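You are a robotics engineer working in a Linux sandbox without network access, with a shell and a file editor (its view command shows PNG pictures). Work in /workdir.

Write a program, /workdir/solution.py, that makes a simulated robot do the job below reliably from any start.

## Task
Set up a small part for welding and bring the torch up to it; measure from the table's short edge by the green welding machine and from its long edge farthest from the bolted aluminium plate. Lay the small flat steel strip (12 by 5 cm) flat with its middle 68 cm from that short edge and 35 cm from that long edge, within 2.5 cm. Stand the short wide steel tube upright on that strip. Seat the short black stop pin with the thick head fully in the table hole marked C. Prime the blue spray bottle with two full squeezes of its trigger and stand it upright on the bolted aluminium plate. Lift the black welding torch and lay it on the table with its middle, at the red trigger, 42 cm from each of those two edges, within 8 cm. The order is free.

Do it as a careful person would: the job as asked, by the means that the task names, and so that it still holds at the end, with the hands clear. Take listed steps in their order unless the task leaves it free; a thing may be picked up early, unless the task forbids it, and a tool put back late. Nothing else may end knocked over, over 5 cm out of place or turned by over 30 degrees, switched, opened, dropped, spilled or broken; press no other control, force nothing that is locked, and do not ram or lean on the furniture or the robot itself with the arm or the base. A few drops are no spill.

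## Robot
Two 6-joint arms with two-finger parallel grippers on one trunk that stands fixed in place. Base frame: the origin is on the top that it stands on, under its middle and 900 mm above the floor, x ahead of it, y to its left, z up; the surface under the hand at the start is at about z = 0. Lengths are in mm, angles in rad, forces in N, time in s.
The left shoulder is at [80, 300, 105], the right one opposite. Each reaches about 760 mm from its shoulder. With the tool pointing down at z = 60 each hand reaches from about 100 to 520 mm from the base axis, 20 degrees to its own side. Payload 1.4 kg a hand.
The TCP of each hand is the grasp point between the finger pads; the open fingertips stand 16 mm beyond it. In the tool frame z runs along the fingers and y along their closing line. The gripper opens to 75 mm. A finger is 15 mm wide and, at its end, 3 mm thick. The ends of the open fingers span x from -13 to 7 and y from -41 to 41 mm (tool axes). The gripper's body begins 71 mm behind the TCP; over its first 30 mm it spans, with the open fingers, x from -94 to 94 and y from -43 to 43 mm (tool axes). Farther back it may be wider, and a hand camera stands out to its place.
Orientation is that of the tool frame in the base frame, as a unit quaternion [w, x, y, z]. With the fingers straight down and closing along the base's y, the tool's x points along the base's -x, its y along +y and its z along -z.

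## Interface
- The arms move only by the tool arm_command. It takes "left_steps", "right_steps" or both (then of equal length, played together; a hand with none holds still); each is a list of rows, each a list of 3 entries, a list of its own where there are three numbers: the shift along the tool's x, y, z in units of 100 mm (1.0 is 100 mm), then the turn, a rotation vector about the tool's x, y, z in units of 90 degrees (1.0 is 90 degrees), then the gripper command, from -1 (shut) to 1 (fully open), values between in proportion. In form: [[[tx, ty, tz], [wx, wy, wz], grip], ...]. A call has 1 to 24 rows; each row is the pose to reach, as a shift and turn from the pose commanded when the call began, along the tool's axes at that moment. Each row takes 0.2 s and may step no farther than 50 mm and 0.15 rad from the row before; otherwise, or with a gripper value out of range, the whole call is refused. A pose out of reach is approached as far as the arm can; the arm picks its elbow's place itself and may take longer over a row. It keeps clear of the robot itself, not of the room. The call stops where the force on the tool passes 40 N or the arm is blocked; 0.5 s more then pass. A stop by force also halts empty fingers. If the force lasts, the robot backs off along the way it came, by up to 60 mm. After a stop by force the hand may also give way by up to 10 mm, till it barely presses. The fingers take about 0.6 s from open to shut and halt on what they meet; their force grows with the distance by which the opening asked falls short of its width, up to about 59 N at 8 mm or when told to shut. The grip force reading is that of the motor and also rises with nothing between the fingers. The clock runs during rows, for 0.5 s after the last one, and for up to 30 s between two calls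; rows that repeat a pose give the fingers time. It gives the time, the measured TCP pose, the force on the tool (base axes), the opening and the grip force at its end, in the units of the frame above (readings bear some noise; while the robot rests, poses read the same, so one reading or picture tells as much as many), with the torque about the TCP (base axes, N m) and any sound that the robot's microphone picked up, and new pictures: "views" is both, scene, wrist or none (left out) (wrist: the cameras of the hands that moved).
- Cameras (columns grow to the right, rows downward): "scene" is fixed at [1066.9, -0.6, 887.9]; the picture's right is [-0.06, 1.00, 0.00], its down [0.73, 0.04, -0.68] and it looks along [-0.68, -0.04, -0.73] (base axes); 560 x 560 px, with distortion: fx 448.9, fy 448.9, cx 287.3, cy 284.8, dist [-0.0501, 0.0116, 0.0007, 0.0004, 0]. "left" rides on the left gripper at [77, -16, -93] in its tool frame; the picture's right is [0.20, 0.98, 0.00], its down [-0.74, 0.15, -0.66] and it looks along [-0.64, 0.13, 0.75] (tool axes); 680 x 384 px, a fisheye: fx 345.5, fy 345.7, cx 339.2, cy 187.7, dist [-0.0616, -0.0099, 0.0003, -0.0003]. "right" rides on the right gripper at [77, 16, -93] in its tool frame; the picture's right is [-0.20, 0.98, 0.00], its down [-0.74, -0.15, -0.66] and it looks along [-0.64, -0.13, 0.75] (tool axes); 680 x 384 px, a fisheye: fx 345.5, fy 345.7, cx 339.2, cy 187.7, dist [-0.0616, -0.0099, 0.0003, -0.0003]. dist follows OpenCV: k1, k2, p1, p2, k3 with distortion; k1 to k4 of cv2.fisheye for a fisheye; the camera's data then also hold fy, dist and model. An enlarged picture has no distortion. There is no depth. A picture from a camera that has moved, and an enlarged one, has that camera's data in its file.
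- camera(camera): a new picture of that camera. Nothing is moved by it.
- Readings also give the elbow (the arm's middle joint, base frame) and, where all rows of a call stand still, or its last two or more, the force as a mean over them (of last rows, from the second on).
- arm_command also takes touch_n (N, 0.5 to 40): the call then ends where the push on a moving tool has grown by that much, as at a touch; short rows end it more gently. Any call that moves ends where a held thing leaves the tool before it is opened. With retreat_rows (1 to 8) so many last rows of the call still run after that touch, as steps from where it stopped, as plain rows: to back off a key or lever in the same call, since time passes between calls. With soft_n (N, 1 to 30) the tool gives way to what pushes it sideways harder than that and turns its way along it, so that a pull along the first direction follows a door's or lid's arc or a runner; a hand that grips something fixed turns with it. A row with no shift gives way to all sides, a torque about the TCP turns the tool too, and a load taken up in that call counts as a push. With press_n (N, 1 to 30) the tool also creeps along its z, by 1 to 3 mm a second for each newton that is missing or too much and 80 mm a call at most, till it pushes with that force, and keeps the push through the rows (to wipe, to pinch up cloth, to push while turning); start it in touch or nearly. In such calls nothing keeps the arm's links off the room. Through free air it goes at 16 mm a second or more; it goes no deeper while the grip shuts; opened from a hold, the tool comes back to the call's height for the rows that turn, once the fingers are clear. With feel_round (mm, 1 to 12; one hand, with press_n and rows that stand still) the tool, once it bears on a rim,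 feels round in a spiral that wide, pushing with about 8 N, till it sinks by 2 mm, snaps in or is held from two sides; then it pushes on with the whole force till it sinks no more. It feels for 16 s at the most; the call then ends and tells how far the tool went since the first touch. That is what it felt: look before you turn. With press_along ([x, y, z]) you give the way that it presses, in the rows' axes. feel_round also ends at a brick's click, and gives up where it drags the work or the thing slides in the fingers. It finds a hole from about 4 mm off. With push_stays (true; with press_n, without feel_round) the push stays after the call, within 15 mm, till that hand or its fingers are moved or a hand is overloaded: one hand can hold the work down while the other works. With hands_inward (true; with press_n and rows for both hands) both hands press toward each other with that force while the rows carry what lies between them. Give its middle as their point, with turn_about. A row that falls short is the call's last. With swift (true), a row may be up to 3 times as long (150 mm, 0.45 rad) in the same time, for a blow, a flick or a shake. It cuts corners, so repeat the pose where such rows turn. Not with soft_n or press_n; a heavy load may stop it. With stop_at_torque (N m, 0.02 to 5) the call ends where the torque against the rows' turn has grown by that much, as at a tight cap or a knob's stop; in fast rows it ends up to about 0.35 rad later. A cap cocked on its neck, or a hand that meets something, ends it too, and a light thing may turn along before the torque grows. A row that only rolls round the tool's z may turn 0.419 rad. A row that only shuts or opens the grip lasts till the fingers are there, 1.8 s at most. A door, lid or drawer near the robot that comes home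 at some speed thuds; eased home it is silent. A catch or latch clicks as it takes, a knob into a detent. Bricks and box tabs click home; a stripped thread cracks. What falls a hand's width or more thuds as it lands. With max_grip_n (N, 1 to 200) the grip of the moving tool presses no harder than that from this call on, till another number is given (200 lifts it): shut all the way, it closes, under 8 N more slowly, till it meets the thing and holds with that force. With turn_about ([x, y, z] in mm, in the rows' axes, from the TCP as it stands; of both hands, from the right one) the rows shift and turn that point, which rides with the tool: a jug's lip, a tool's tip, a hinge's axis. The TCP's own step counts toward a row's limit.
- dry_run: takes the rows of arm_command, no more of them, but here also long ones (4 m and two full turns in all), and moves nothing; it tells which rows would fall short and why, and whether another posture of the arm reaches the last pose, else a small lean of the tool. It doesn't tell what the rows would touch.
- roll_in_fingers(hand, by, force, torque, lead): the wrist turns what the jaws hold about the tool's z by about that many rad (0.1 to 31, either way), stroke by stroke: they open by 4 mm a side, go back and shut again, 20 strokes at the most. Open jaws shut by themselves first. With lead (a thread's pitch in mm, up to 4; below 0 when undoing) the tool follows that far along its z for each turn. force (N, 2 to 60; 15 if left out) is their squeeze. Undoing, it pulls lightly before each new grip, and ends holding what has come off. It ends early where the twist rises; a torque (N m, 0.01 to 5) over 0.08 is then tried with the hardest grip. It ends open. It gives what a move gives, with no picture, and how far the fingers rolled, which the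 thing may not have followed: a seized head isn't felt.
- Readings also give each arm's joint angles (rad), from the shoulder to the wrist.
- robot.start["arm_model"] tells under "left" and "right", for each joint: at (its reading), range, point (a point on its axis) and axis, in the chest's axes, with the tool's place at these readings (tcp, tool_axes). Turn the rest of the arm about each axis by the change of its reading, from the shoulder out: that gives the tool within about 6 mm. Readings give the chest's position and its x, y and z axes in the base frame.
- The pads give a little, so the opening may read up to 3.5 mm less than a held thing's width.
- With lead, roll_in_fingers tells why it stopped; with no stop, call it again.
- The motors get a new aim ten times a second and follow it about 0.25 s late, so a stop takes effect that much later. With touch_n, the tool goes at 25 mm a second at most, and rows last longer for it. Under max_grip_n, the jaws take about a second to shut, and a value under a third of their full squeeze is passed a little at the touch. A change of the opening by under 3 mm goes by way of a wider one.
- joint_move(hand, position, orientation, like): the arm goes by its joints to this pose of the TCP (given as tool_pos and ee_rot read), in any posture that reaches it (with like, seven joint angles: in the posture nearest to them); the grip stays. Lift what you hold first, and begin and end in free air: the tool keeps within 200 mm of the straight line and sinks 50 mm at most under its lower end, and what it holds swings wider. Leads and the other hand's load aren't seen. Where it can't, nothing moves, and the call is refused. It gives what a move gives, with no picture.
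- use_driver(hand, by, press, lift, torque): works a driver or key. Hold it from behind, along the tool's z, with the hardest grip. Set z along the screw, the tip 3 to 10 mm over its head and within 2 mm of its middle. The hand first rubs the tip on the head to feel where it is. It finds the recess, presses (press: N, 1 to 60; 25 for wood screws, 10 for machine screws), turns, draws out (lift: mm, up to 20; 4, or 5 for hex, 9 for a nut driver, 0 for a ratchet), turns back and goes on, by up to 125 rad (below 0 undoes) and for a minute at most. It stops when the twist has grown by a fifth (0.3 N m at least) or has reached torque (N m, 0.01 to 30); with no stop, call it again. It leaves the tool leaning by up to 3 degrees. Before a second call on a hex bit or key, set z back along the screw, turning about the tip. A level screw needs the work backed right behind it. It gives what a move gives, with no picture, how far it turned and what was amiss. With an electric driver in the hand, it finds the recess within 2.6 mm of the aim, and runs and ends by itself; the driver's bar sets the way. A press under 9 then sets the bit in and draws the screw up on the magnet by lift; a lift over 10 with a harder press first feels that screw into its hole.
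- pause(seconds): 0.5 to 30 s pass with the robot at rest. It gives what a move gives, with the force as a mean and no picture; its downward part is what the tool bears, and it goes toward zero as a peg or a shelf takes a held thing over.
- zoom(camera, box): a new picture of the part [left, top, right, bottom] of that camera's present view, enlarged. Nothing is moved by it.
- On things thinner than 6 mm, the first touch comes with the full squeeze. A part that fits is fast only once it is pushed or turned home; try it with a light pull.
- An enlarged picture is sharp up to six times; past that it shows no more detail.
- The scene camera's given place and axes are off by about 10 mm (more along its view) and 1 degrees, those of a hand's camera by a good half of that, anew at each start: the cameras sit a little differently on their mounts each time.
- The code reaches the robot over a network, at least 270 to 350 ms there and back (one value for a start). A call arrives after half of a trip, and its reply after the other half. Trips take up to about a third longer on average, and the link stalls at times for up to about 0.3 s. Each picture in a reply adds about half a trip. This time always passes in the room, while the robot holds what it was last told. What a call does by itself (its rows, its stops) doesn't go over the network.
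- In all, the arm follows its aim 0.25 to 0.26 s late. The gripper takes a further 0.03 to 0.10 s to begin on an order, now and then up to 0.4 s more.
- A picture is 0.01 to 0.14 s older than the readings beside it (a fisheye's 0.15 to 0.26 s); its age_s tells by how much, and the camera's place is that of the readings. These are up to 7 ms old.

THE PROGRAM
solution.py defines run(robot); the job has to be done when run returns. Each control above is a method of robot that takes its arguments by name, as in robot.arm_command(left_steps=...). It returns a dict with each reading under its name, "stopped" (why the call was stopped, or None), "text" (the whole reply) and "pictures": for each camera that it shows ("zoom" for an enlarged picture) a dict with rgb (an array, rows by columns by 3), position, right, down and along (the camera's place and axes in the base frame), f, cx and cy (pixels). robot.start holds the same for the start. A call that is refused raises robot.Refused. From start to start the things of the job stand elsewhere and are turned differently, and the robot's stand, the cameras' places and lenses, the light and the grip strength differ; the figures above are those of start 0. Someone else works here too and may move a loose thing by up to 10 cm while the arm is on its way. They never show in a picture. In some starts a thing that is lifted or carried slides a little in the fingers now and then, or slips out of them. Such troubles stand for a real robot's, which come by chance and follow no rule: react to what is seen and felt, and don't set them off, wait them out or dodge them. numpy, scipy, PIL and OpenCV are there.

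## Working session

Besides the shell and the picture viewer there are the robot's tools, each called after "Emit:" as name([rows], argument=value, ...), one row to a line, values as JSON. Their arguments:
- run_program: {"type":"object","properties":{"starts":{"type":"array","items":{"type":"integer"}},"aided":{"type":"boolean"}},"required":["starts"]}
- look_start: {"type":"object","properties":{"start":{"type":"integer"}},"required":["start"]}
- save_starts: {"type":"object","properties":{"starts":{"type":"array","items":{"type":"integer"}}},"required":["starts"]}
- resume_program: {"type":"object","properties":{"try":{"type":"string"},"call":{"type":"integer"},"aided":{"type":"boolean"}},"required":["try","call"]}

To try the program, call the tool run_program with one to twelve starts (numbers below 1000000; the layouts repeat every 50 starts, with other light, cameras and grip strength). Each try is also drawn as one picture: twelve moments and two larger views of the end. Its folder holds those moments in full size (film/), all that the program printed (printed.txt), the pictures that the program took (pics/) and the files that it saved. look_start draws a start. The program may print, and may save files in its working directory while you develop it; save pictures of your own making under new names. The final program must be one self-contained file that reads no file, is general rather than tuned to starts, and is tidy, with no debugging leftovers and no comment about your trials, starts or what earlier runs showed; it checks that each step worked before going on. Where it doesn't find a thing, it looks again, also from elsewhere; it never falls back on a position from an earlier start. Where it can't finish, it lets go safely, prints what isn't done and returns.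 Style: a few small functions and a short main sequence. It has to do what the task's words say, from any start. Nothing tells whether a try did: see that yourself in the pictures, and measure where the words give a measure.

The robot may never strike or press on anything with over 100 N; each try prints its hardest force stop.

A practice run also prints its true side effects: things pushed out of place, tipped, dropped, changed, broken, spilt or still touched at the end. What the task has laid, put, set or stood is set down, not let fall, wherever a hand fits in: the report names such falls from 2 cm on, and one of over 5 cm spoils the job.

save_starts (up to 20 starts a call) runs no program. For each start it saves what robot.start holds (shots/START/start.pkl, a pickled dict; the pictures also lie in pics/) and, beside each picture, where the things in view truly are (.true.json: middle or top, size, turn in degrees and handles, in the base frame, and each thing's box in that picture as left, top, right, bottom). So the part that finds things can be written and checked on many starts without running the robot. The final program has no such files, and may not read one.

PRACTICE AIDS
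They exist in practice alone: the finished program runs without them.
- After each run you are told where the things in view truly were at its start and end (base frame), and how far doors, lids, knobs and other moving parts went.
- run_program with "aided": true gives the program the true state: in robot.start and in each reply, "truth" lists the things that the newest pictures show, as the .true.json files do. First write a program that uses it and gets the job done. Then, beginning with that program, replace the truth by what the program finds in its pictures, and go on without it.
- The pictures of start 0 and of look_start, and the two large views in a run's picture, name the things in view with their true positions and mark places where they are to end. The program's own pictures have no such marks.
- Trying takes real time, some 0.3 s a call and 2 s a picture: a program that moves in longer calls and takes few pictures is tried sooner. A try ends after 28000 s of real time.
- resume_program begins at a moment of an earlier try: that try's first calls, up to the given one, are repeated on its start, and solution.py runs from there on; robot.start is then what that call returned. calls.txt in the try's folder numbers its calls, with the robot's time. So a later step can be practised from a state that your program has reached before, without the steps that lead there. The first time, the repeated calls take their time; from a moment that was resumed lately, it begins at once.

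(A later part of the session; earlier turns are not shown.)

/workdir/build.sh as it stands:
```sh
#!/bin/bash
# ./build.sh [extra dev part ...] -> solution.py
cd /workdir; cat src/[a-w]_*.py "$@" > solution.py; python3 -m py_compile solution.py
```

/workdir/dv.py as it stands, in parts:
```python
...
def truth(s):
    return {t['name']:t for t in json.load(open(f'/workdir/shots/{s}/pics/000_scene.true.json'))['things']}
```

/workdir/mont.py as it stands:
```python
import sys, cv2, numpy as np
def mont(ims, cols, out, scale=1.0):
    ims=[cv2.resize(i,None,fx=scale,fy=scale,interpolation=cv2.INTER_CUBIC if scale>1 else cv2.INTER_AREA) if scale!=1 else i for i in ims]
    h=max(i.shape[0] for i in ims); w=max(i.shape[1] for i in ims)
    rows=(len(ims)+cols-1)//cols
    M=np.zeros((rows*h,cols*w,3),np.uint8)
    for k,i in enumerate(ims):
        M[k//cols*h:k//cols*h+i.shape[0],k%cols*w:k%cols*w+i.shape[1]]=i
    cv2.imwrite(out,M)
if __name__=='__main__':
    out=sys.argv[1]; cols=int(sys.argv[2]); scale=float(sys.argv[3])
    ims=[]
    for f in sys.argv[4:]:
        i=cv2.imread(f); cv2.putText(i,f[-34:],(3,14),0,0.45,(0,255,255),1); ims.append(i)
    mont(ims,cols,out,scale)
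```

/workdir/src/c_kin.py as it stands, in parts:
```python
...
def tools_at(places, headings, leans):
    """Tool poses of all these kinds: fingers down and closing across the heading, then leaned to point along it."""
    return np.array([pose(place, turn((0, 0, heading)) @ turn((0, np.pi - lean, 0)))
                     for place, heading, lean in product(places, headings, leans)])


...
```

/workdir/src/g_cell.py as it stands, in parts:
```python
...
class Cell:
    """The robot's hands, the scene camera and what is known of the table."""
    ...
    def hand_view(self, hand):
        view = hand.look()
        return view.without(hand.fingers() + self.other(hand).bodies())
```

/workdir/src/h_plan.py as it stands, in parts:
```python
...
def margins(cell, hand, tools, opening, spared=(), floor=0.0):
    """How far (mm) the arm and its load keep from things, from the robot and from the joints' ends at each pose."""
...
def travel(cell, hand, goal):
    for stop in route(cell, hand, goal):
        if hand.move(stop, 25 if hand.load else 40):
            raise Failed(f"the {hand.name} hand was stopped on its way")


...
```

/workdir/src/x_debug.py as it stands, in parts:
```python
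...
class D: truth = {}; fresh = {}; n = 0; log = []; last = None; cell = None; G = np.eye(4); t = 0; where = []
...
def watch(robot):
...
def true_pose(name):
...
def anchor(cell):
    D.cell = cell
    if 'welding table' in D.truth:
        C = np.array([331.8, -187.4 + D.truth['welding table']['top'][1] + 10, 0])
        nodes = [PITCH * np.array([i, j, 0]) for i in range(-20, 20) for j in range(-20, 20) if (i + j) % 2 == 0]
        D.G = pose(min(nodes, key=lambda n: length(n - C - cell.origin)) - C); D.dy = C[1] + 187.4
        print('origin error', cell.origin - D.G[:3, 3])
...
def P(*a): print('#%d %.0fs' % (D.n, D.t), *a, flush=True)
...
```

View /workdir/start0/pics/000_scene.png

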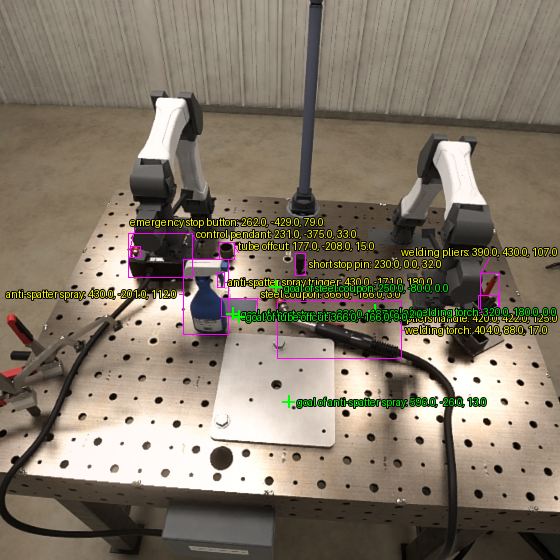

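```bash
cd /workdir && grep -v '^ *$' runs/014_start1/printed.txt | cut -c1-170 | head -90; sed -n '/^def run/,$p' runs/014_start1/solution.py
```

```text
origin error [7.5 0.4 0. ]
#2 0s route via 2
#12 39s route via 2
#16 50s grip bottle right w 23 o 75 heading -24 lean 1.20 end [575. -95.  13.] -15
#18 58s locate bottle 0.3938614247288352 [ 1.4 -4.7  0. ] yaw -0.2 tilt 0
#21 63s locate bottle 0.47767141922577866 [-4.3 -1.3 -0. ] yaw -2.2 tilt 0
#23 67s grip bottle right w 23 o 75 heading -26 lean 1.20 end [575. -95.  13.] -15
#25 69s locate bottle 0.35388870344050505 [ 0.6 -5.2 -0. ] yaw -1.8 tilt 0
#29 75s locate bottle 0.4676840353228331 [-0.5 -4.3 -0. ] yaw -1.2 tilt 0
#32 80s locate bottle 0.5824342864428839 [-0.2 -2.8 -0. ] yaw -0.4 tilt 0
#34 84s shut 23.6
#37 85s held 23.6 None [-2.7 -2.3 -6.4] yaw -0.2 tilt 4
#37 85s route via 1
#41 94s held 23.6 None [ 1.3 -4.  -8.3] yaw -0.7 tilt 1
   #45 stop: stopped in row 1 (right hand): the force on the tool changed by as muc []
#49 105s locate bottle 0.3058335308661476 [ 23.1 -18.    2.1] yaw 4.5 tilt 0
#49 105s TRUTH USED [ 23.1 -18.    2.1] yaw 4.5 tilt 0
#49 105s route via 1
#51 112s squeeze 18.27203786276905 right
#53 117s locate bottle 0.7612338074241453 [1.5 3.8 0. ] yaw -0.9 tilt 0
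#56 121s locate bottle 0.7584022618620877 [1.5 4.1 0. ] yaw 1.1 tilt 0
#59 126s locate bottle 0.6568833316299338 [0.8 1.1 0. ] yaw -16.8 tilt 0
#61 130s squeeze 20.0 right
#63 132s locate bottle 0.7052231013902456 [3.2 2.8 0. ] yaw 0.0 tilt 0
#65 135s squeeze 18.327639552221438 right
#67 136s locate bottle 0.7538194784750918 [3.2 2.1 0. ] yaw -1.9 tilt 0
#71 142s locate bottle 0.7836072860777438 [2.1 2.5 0. ] yaw -1.1 tilt 0
#74 146s locate bottle 0.6076054258545587 [1.5 2.8 0. ] yaw -23.2 tilt 0
Traceback (most recent call last):
  File "solution.py", line 1158, in run
    ok = squeeze(hand, b.pose, tool); cell.scene_view(carry(b.pose, (10, 0, 170)), 90); P('squeezed', ok, off(b))
  File "solution.py", line 1053, in squeeze
    hand.play(np.array([frame @ pose((shift, 0, 0)) @ tool] * 4))
    ~~~~~~~~~^^^^^^^^^^^^^^^^^^^^^^^^^^^^^^^^^^^^^^^^^^^^^^^^^^^^
  File "solution.py", line 1108, in g
    try: r = f(*a, **k)
             ~^^^^^^^^^
  File "solution.py", line 742, in play
    reply = self.robot.arm_command(**{self.name + "_steps": rows}, **options)
  File "solution.py", line 1071, in call
    r = _f(**kw); D.n += 1; take(r)
Refused: row 1 steps farther than a row can; nothing moved
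def run(robot):
    watch(robot); cell = Cell(robot); anchor(cell); T = cell.things; R, L = cell.hands
    W = lambda x, y, z=0: carry(D.G, (x, y + D.dy, z))
    cell.scene_view(W(330, -130, 40), 330); cell.scene_view(W(400, -260, 110), 170)
    D.truth.setdefault('control pendant', dict(centre=[231, -375 + D.dy, 33], yaw=-88))
    for n in T: T[n].pose = true_pose(n)
    try:
        for h in cell.hands:
            travel(cell, h, tools_at([h.foot + (230, -90 * h.side, 190)], [-0.7 * h.side], [0.7])[0]) if h is L else 0
            h is L and cell.hand_view(h)
            travel(cell, h, cell.homes[h]); cell.hand_view(h)
        cell.scene_view(W(300, -150, 0), 230)
        for n in T:
            if T[n].pose is None: T[n].pose = true_pose(n)
        travel(cell, R, tools_at([W(230, -200, 150)], [0.5], [0.5])[0]); cell.hand_view(R)
        b = T['bottle']; ends = spun(W(575, -45, 13))
        hand = move_thing(cell, b, ends[[best_squeeze(cell, e)[0] > 18 for e in ends]])
        travel(cell, hand, cell.homes[hand])
        for k in range(3):
            m, hand, tool = best_squeeze(cell, b.pose); P('squeeze', m, hand.name)
            if reach_for(cell, b, hand, tool, 75): break
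        for k in range(2):
            ok = squeeze(hand, b.pose, tool); cell.scene_view(carry(b.pose, (10, 0, 170)), 90); P('squeezed', ok, off(b))
        withdraw(hand, backed(hand.tool(), BACK)); travel(cell, hand, cell.homes[hand]); cell.scene_view(W(300, -150, 0), 230)
        for n in T: T[n].pose = true_pose(n)
        if length(T['tube'].place() - W(250, -80)) < 85: move_thing(cell, T['tube'], spun(W(180, -210)))
        move_thing(cell, T['strip'], spun(W(250, -80), 4)[::2] if 0 else np.array([upright(*W(250, -80), a) for a in (0, np.pi)]))
        move_thing(cell, T['pin'], spun(W(331.8, -187.4, -21.5)), seat)
        move_thing(cell, T['tube'], spun(W(250, -80, 6)))
        travel(cell, R, cell.homes[R])
        t = T['torch']
        move_thing(cell, t, np.array([pose(W(320, 180) - carry(t.pose, (60, -20, 0))) @ t.pose]))
        travel(cell, L, cell.homes[L]); cell.scene_view(W(330, -30, 0), 330)
    except Exception: traceback.print_exc()
    print((' ' * 150 + '\n') * 40)
```

View /workdir/runs/014_start1/film.png

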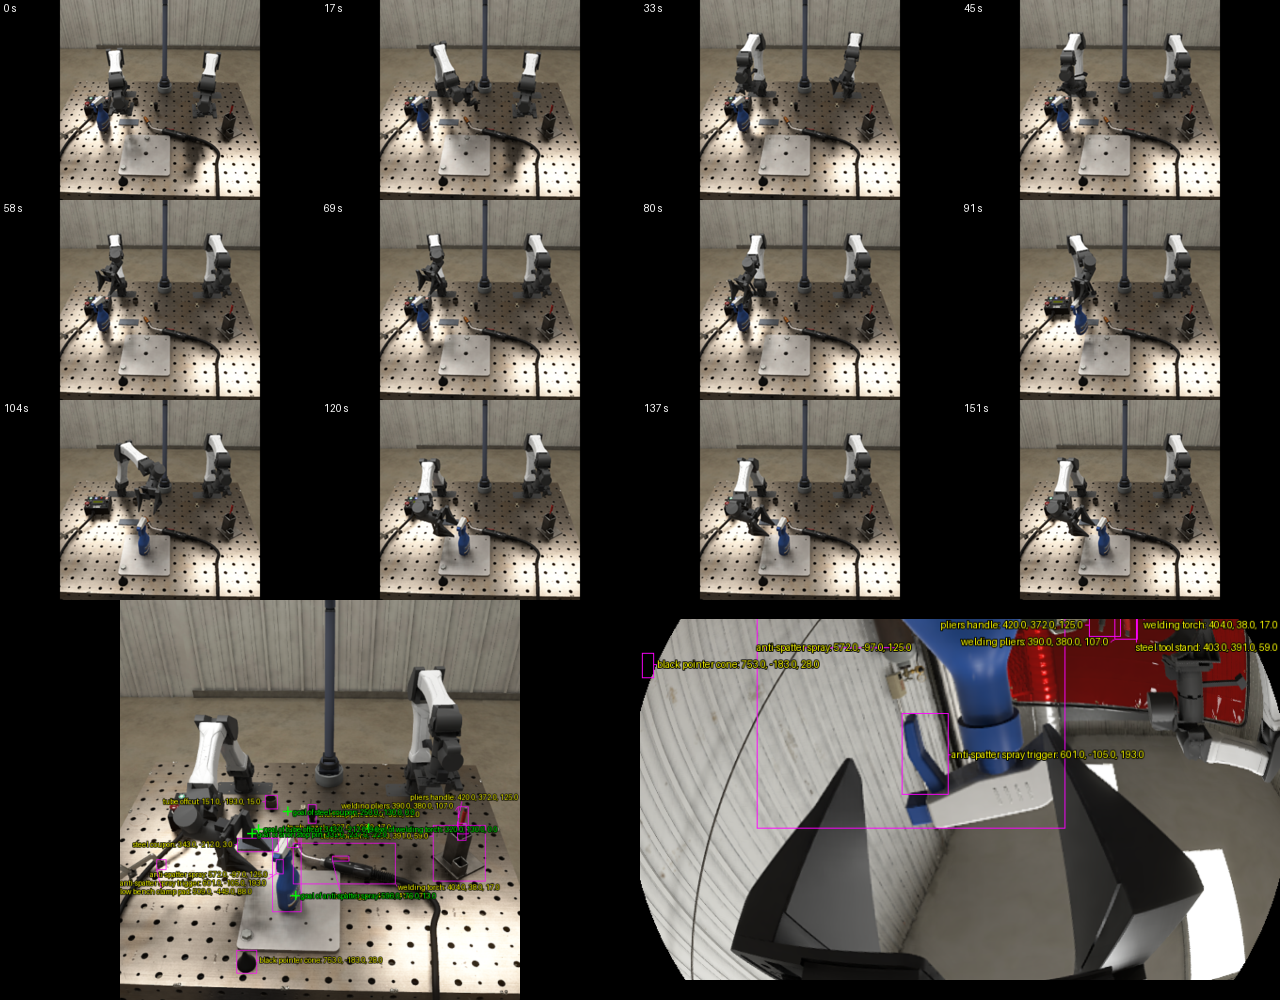

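```bash
cd /workdir && python3 - <<'E'
import cv2,numpy as np,glob
from mont import mont
res=[]
for f in sorted(glob.glob('shots/*/pics/000_*.png'))+sorted(glob.glob('runs/016_*/pics/*.png')):
    im=cv2.imread(f).astype(float)+12; l=np.log(im); l-=np.median(l.reshape(-1,3),0)
    g=(l[...,1]-np.maximum(l[...,0],l[...,2]))>.25
    res.append((g.mean(),f))
res.sort(reverse=True); print([(round(a,3),f) for a,f in res[:14]]); print(sum(a>.002 for a,f in res),len(res))
mont([cv2.imread(f) for a,f in res[:6]],3,'viz/a.png',.6)
E
```

```text
[(np.float64(0.001), 'shots/4/pics/000_scene.png'), (np.float64(0.001), 'runs/016_start75/pics/006_right.png'), (np.float64(0.001), 'runs/016_start71/pics/005_right.png'), (np.float64(0.0), 'runs/016_start54/pics/000_scene.png'), (np.float64(0.0), 'shots/6/pics/000_right.png'), (np.float64(0.0), 'runs/016_start54/pics/020_left.png'), (np.float64(0.0), 'runs/016_start54/pics/022_zoom.png'), (np.float64(0.0), 'runs/016_start79/pics/021_zoom.png'), (np.float64(0.0), 'shots/3/pics/000_right.png'), (np.float64(0.0), 'runs/016_start60/pics/005_right.png'), (np.float64(0.0), 'runs/016_start54/pics/001_zoom.png'), (np.float64(0.0), 'shots/18/pics/000_left.png'), (np.float64(0.0), 'shots/20/pics/000_left.png'), (np.float64(0.0), 'shots/0/pics/000_right.png')]
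0 245
```

```bash
cd /workdir && cat > src/y_look.py <<'E'


def run(robot):
    watch(robot); cell = Cell(robot); anchor(cell); T = cell.things
    D.truth.setdefault('control pendant', dict(centre=[231, -375 + D.dy, 33], yaw=-88))
    for n in ('bottle', 'pendant'): T[n].pose = true_pose(n)
    try:
        for h in cell.hands:
            travel(cell, h, h.lookouts[-1])
            for x, y, z, hd, ln in ((120, 130, 200, 1.2, 0.5), (0, 260, 260, 1.6, 0.7)):
                tool = tools_at([h.foot + (x, y * h.side, z)], [hd * h.side], [ln])
                m = margins(cell, h, tool, 75)[0]; P(h.name, 'margin', m)
                if m > 10: travel(cell, h, tool[0]); cell.hand_view(h); P([(n, t.get('centre'), t.get('size')) for n, t in D.fresh.items() if 'mach' in n or 'welder' in n])
    except Exception: traceback.print_exc()
E
./build.sh src/x_debug.py src/y_look.py && echo ok
```

```text
ok
```

Emit:
run_program(starts=[0,1], aided=true)

```text
start 0: the program ran to its end; ended at 37 s after 10 calls; force stops 0; side effects: none; picture: runs/017_start0/film.png
truly, at the start (base frame, mm): welding torch middle [404.0, 88.0, 17.0], turned 118.0 degrees; welding table top [300.0, -10.0, 0.0], turned -90.0 degrees; short stop pin middle [230.0, 0.0, 32.0], turned -90.0 degrees; fixture hole marked C top [332.0, -187.0, -22.0], turned -90.0 degrees; steel coupon middle [366.0, -166.0, 3.0], turned 0.0 degrees; tube offcut middle [177.0, -208.0, 15.0], turned -88.0 degrees; anti-spatter spray middle [430.0, -201.0, 112.0], turned -90.0 degrees; anti-spatter spray trigger middle [430.0, -171.0, 180.0], turned to -0.0 degrees (shut 0.0, open 20.0); aluminium adapter plate top [596.0, -26.0, 13.0], turned -90.0 degrees; pendant power switch middle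 [262.0, -314.0, 64.0], turned to 12.0 degrees (shut -12.0, open 12.0); voltage trim knob middle [222.0, -314.0, 71.0], turned to -0.0 degrees (shut -90.0, open 90.0); pliers handle middle [420.0, 422.0, 125.0], turned to 0.1 degrees (shut 0.0, open 24.0); welding pliers middle [390.0, 430.0, 107.0], turned -13.0 degrees; arc enable button middle [182.0, -324.0, 61.0], slid to -0.0 (shut 0.0, open 2.0); emergency stop button middle [262.0, -429.0, 79.0], slid to 0.0 (shut 0.0, open 5.0); control pendant middle [231.0, -375.0, 33.0], turned -88.0 degrees
truly, at the end (base frame, mm): welding torch middle [404.0, 88.0, 17.0], turned 118.0 degrees; welding table top [300.0, -10.0, 0.0], turned -90.0 degrees; short stop pin middle [230.0, 0.0, 32.0], turned -90.0 degrees; fixture hole marked C top [332.0, -187.0, -22.0], turned -90.0 degrees; steel coupon middle [366.0, -166.0, 3.0], turned 0.0 degrees; tube offcut middle [177.0, -208.0, 15.0], turned -88.0 degrees; anti-spatter spray middle [430.0, -201.0, 112.0], turned -90.0 degrees; anti-spatter spray trigger middle [430.0, -171.0, 180.0], turned to -0.0 degrees (shut 0.0, open 20.0); aluminium adapter plate top [596.0, -26.0, 13.0], turned -90.0 degrees; jog direction switch middle [227.0, -430.0, 64.0], turned to -12.0 degrees (shut -12.0, open 12.0); emergency stop button middle [262.0, -429.0, 79.0], slid to 0.0 (shut 0.0, open 5.0); control pendant middle [231.0, -375.0, 33.0], turned -88.0 degrees; voltage trim knob middle [222.0, -314.0, 71.0], turned to -0.0 degrees (shut -90.0, open 90.0); welding pliers middle [390.0, 430.0, 107.0], turned -13.0 degrees; pendant power switch middle [262.0, -314.0, 64.0], turned to 12.0 degrees (shut -12.0, open 12.0); pliers handle middle [420.0, 422.0, 125.0], turned to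 0.1 degrees (shut 0.0, open 24.0)
truly, parts that move: anti-spatter spray trigger turns from 0 (shut) to 20 (open) degrees: -0 at the start, -0 to -0 on the way, -0 at the end; pendant power switch turns from -12 (shut) to 12 (open) degrees: 12 at the start, 12 to 12 on the way, 12 at the end; voltage trim knob turns from -90 (shut) to 90 (open) degrees: -0 at the start, -0 to -0 on the way, -0 at the end; pliers handle turns from 0 (shut) to 24 (open) degrees: 0.1 at the start, 0.1 to 0.1 on the way, 0.1 at the end; arc enable button slides from 0 (shut) to 2 (open) mm: -0 at the start, -0 to -0 on the way, -0 at the end; emergency stop button slides from 0 (shut) to 5 (open) mm: 0 at the start, 0 to 0 on the way, 0 at the end; clear button slides from 0 (shut) to 2 (open) mm: -0 at the start, -0 to -0 on the way, -0 at the end; gas test button slides from 0 (shut) to 2 (open) mm: -0 at the start, -0 to -0 on the way, -0 at the end
origin error [ 6.9 -5.9  0. ]
#1 12s right margin 20.0
#3 16s []
#3 16s right margin 20.0
#5 22s []
#6 26s left margin 20.0
#8 30s []
#8 30s left margin 20.0
#10 36s []

start 1: the program ran to its end; ended at 45 s after 12 calls; force stops 0; side effects: none; picture: runs/017_start1/film.png
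truly, at the start (base frame, mm): welding torch middle [404.0, 38.0, 17.0], turned 118.0 degrees; welding table top [300.0, -60.0, 0.0], turned -90.0 degrees; short stop pin middle [230.0, -50.0, 32.0], turned -90.0 degrees; fixture hole marked C top [332.0, -237.0, -22.0], turned -90.0 degrees; steel coupon middle [343.0, -212.0, 3.0], turned 0.0 degrees; tube offcut middle [151.0, -193.0, 15.0], turned 2.0 degrees; anti-spatter spray middle [394.0, -356.0, 112.0], turned 156.0 degrees; anti-spatter spray trigger middle [422.0, -369.0, 180.0], turned to -0.0 degrees (shut 0.0, open 20.0); aluminium adapter plate top [596.0, -76.0, 13.0], turned -90.0 degrees; pliers handle middle [420.0, 372.0, 125.0], turned to 0.1 degrees (shut 0.0, open 24.0); welding pliers middle [390.0, 380.0, 107.0], turned -13.0 degrees; torch nozzle middle [337.0, -103.0, 17.0], turned 118.0 degrees; steel tool stand middle [403.0, 391.0, 59.0], turned -58.0 degrees; pendant power switch middle [262.0, -364.0, 64.0], turned to 12.0 degrees (shut -12.0, open 12.0); torch trigger middle [414.0, 41.0, 17.0], turned to -0.0 degrees (shut 0.0, open 9.0); voltage trim knob middle [222.0, -364.0, 71.0], turned to -0.0 degrees (shut -90.0, open 90.0)
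truly, at the end (base frame, mm): welding torch middle [404.0, 38.0, 17.0], turned 118.0 degrees; welding table top [300.0, -60.0, 0.0], turned -90.0 degrees; short stop pin middle [230.0, -50.0, 32.0], turned -90.0 degrees; fixture hole marked C top [332.0, -237.0, -22.0], turned -90.0 degrees; steel coupon middle [343.0, -212.0, 3.0], turned 0.0 degrees; tube offcut middle [151.0, -193.0, 15.0], turned 2.0 degrees; anti-spatter spray middle [394.0, -356.0, 112.0], turned 156.0 degrees; anti-spatter spray trigger middle [422.0, -369.0, 180.0], turned to -0.0 degrees (shut 0.0, open 20.0); aluminium adapter plate top [596.0, -76.0, 13.0], turned -90.0 degrees; jog direction switch middle [227.0, -480.0, 64.0], turned to -12.0 degrees (shut -12.0, open 12.0); emergency stop button middle [262.0, -479.0, 79.0], slid to 0.0 (shut 0.0, open 5.0); control pendant middle [231.0, -425.0, 33.0], turned -88.0 degrees; voltage trim knob middle [222.0, -364.0, 71.0], turned to -0.0 degrees (shut -90.0, open 90.0); pendant power switch middle [262.0, -364.0, 64.0], turned to 12.0 degrees (shut -12.0, open 12.0); welding pliers middle [390.0, 380.0, 107.0], turned -13.0 degrees; pliers handle middle [420.0, 372.0, 125.0], turned to 0.1 degrees (shut 0.0, open 24.0)
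truly, parts that move: anti-spatter spray trigger turns from 0 (shut) to 20 (open) degrees: -0 at the start, -0 to -0 on the way, -0 at the end; pliers handle turns from 0 (shut) to 24 (open) degrees: 0.1 at the start, 0.1 to 0.1 on the way, 0.1 at the end; pendant power switch turns from -12 (shut) to 12 (open) degrees: 12 at the start, 12 to 12 on the way, 12 at the end; torch trigger turns from 0 (shut) to 9 (open) degrees: -0 at the start, -0 to -0 on the way, -0 at the end; voltage trim knob turns from -90 (shut) to 90 (open) degrees: -0 at the start, -0 to -0 on the way, -0 at the end; emergency stop button slides from 0 (shut) to 5 (open) mm: 0 at the start, 0 to 0 on the way, 0 at the end; jog direction switch turns from -12 (shut) to 12 (open) degrees: -12 at the start, -12 to -12 on the way, -12 at the end; clear button slides from 0 (shut) to 2 (open) mm: -0 at the start, -0 to -0 on the way, -0 at the end
origin error [7.6 0.3 0. ]
#0 0s route via 2
#3 19s right margin 20.0
#5 23s []
#5 23s right margin 20.0
#7 30s []
#8 34s left margin 20.0
#10 38s []
#10 38s left margin 20.0
#12 44s []
```

```bash
cd /workdir && ls runs/017_start0/pics/*.png && python3 mont.py viz/a.png 4 0.55 $(ls runs/017_start0/pics/*.png runs/017_start1/pics/*.png | grep -v '/000_')
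```

```text
runs/017_start0/pics/000_left.png
runs/017_start0/pics/000_right.png
runs/017_start0/pics/000_scene.png
runs/017_start0/pics/004_right.png
runs/017_start0/pics/007_right.png
runs/017_start0/pics/011_left.png
runs/017_start0/pics/014_left.png
```

View /workdir/viz/a.png

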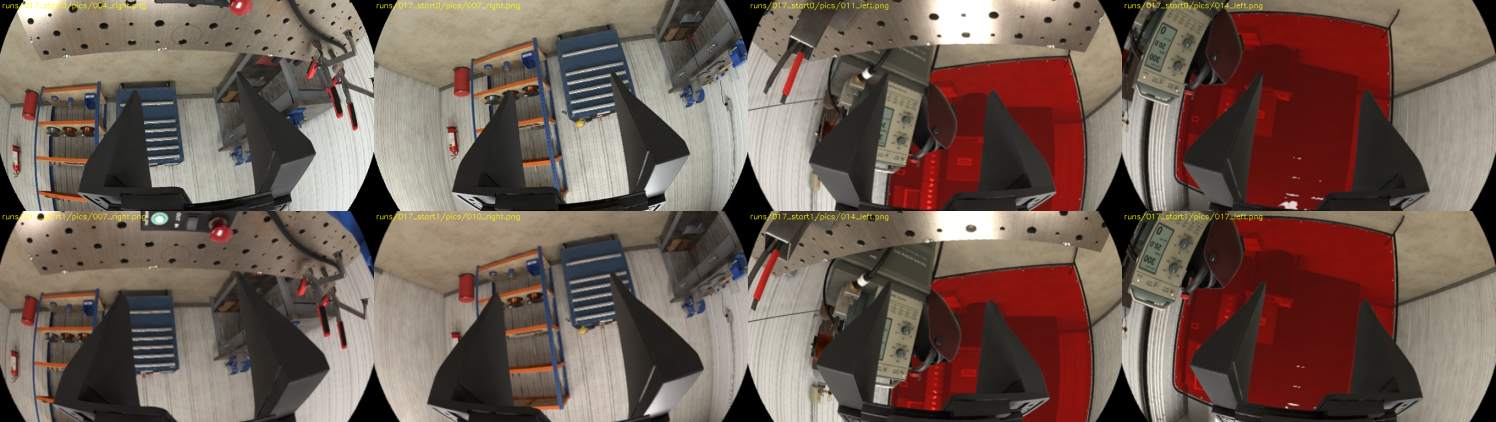

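```bash
cd /workdir && python3 - <<'E'
import cv2,numpy as np,glob
from mont import mont
ims=[]
for f in sorted(glob.glob('runs/017_*/pics/*.png')):
    if '/000_' in f: continue
    im=cv2.imread(f); l=np.log(cv2.GaussianBlur(im.astype(np.float32),(0,0),2)+12)
    ref=np.median(l[340:380,250:430].reshape(-1,3),0); ref-=ref.mean()
    out=[]
    for name,r in (('raw',0),('finger',ref)):
        m=l-r; g=m[...,1]-np.maximum(m[...,0],m[...,2]); h=m[...,1]-(m[...,0]+m[...,2])/2
        out.append([round(100*(g>t).mean(),1) for t in (.01,.03,.05)]+[round(100*(h>t).mean(),1) for t in (.05,.07,.09)])
    print(f[5:],ref.round(2),np.array(out).tolist())
    ims.append(cv2.applyColorMap(np.uint8(np.clip(h*1200+100,0,255)),cv2.COLORMAP_JET))
mont(ims,4,'viz/a.png',.45)
E
```

```text
017_start0/pics/004_right.png [-0.03  0.01  0.02] [[7.8, 0.0, 0.0, 6.1, 0.0, 0.0], [0.1, 0.0, 0.0, 0.0, 0.0, 0.0]]
017_start0/pics/007_right.png [-0.05  0.02  0.03] [[2.8, 0.0, 0.0, 9.3, 0.1, 0.1], [1.0, 0.0, 0.0, 0.1, 0.1, 0.1]]
017_start0/pics/011_left.png [-0.49 -0.37  0.86] [[1.1, 0.6, 0.5, 5.1, 0.9, 0.5], [20.3, 11.7, 6.3, 81.2, 80.7, 80.5]]
017_start0/pics/014_left.png [-0.47 -0.38  0.86] [[2.1, 1.6, 1.2, 6.4, 2.0, 1.1], [28.2, 23.6, 19.3, 70.4, 69.9, 69.6]]
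017_start1/pics/007_right.png [-0.06  0.    0.05] [[0.4, 0.3, 0.2, 0.2, 0.2, 0.2], [0.2, 0.1, 0.1, 0.2, 0.2, 0.2]]
017_start1/pics/010_right.png [-0.07 -0.01  0.07] [[0.1, 0.0, 0.0, 0.1, 0.1, 0.1], [7.5, 0.0, 0.0, 0.1, 0.1, 0.1]]
017_start1/pics/014_left.png [-0.19 -0.08  0.26] [[1.2, 0.7, 0.5, 9.3, 2.4, 0.6], [30.3, 23.3, 14.7, 74.7, 74.3, 73.8]]
017_start1/pics/017_left.png [-0.17 -0.07  0.24] [[2.1, 1.7, 1.3, 10.3, 3.5, 1.4], [19.6, 17.9, 16.1, 62.1, 61.7, 61.0]]
```

```bash
cd /workdir && cat t_f.py t_g.py t_e.py; cat runs/012_start0/calls.txt | cut -c1-200 | sed -n 40,60p
```

```text
from off import *
pl=make_things()['plate']; bad=0
for r,P_,n,G,dy,O in pickle.load(open('scenes.pkl','rb')):
    s=View(load(r+'/pics/000_scene.png')); s.pose=P_
    holes,seen=find_table(s,n); e=holes[0,-1]-G-(-74.6,574.6+dy,0)
    hidden = sliding_window_view(seen, (5, 5)).sum((2, 3)) <= 2
    c=sorted([(support(pl,pose(m),[s]),length(m-G-(585.8,-35+dy,0))) for m in holes[2:-2,2:-2][hidden]])[::-1]
    print(r[-3:],length(e).round(),len(c),' '.join('%.2f(%.0f)'%a for a in c[:3]),end=' | ' )
from off import *
for r in sorted(glob.glob('runs/016_*')):
    log=load_log(r[5:]); V=[view_of(e) for e in log]; dy=log[0]['truth']['welding table']['top'][1]+10; C=carry(D.G,(331.8,-187.4+dy,0)); t0=time.time()
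    H=[h for h in grid_points(C-(4*PITCH,6*PITCH,0),(9,17)).reshape(-1,3) if round(h.sum()/PITCH)%2==0]
    S=np.array([[marked_c(v,h) for v in V] for h in H]); k=np.argmin(length(np.array(H)-C)); np.set_printoptions(precision=2)
    print(r[-2:],S[k],'others %.2f'%np.delete(S,k,0).max(),'%.1fs'%(time.time()-t0))
from off import *
import os
S=[]
for r in [f'shots/{k}' for k in range(30)]+sorted(glob.glob('runs/016_*')):
    k=int(r.split('start')[-1].split('/')[-1])%50
    dy=[t for t in json.load(open(f'shots/{k}/pics/000_scene.true.json'))['things'] if t['name']=='welding table'][0]['top'][1]+10
    p=load(r+'/pics/000_scene.png'); s=View(p); s.rgb=p['rgb']; n=register(s,most_shift=60)
    shift, ahead = gap(s.told, s.pose)[:3], s.pose[:3, 2]; O = shift - ahead * shift[2] / ahead[2]
    C=np.array([331.8,-187.4+dy,0]); G=min([PITCH*np.array([i,j,0]) for i in range(-20,20) for j in range(-20,20) if (i+j)%2==0],key=lambda q:length(q-C-O))-C
    ij=np.round(((n-G)[:,:2]-(-74.6,574.6+dy))/PITCH*(1,-1)).astype(int)
    S.append((r,s,n,G,dy,O))
    print(r[-8:],len(n),ij.min(0),ij.max(0),[int((ij[:,0]==a).sum()) for a in (0,1,16,17)],[int((ij[:,1]==a).sum()) for a in (0,1,22,23)],s.pose[:3,3].round())
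pickle.dump([(r,s.pose,n,G,dy,O) for r,s,n,G,dy,O in S],open('scenes.pkl','wb'))
40 83.8 s arm_command
41 84.1 s camera
42 87.5 s arm_command
43 88.6 s arm_command
44 88.9 s camera
45 90.8 s arm_command
46 91.9 s arm_command
47 93.5 s arm_command
48 95.6 s arm_command
49 97.5 s arm_command
50 99.1 s arm_command
51 99.5 s zoom
52 101.3 s arm_command
53 103.0 s arm_command
54 104.7 s arm_command
55 106.3 s arm_command
56 106.7 s zoom
57 108.9 s arm_command
58 110.0 s arm_command
59 114.7 s arm_command
60 115.0 s zoom
```

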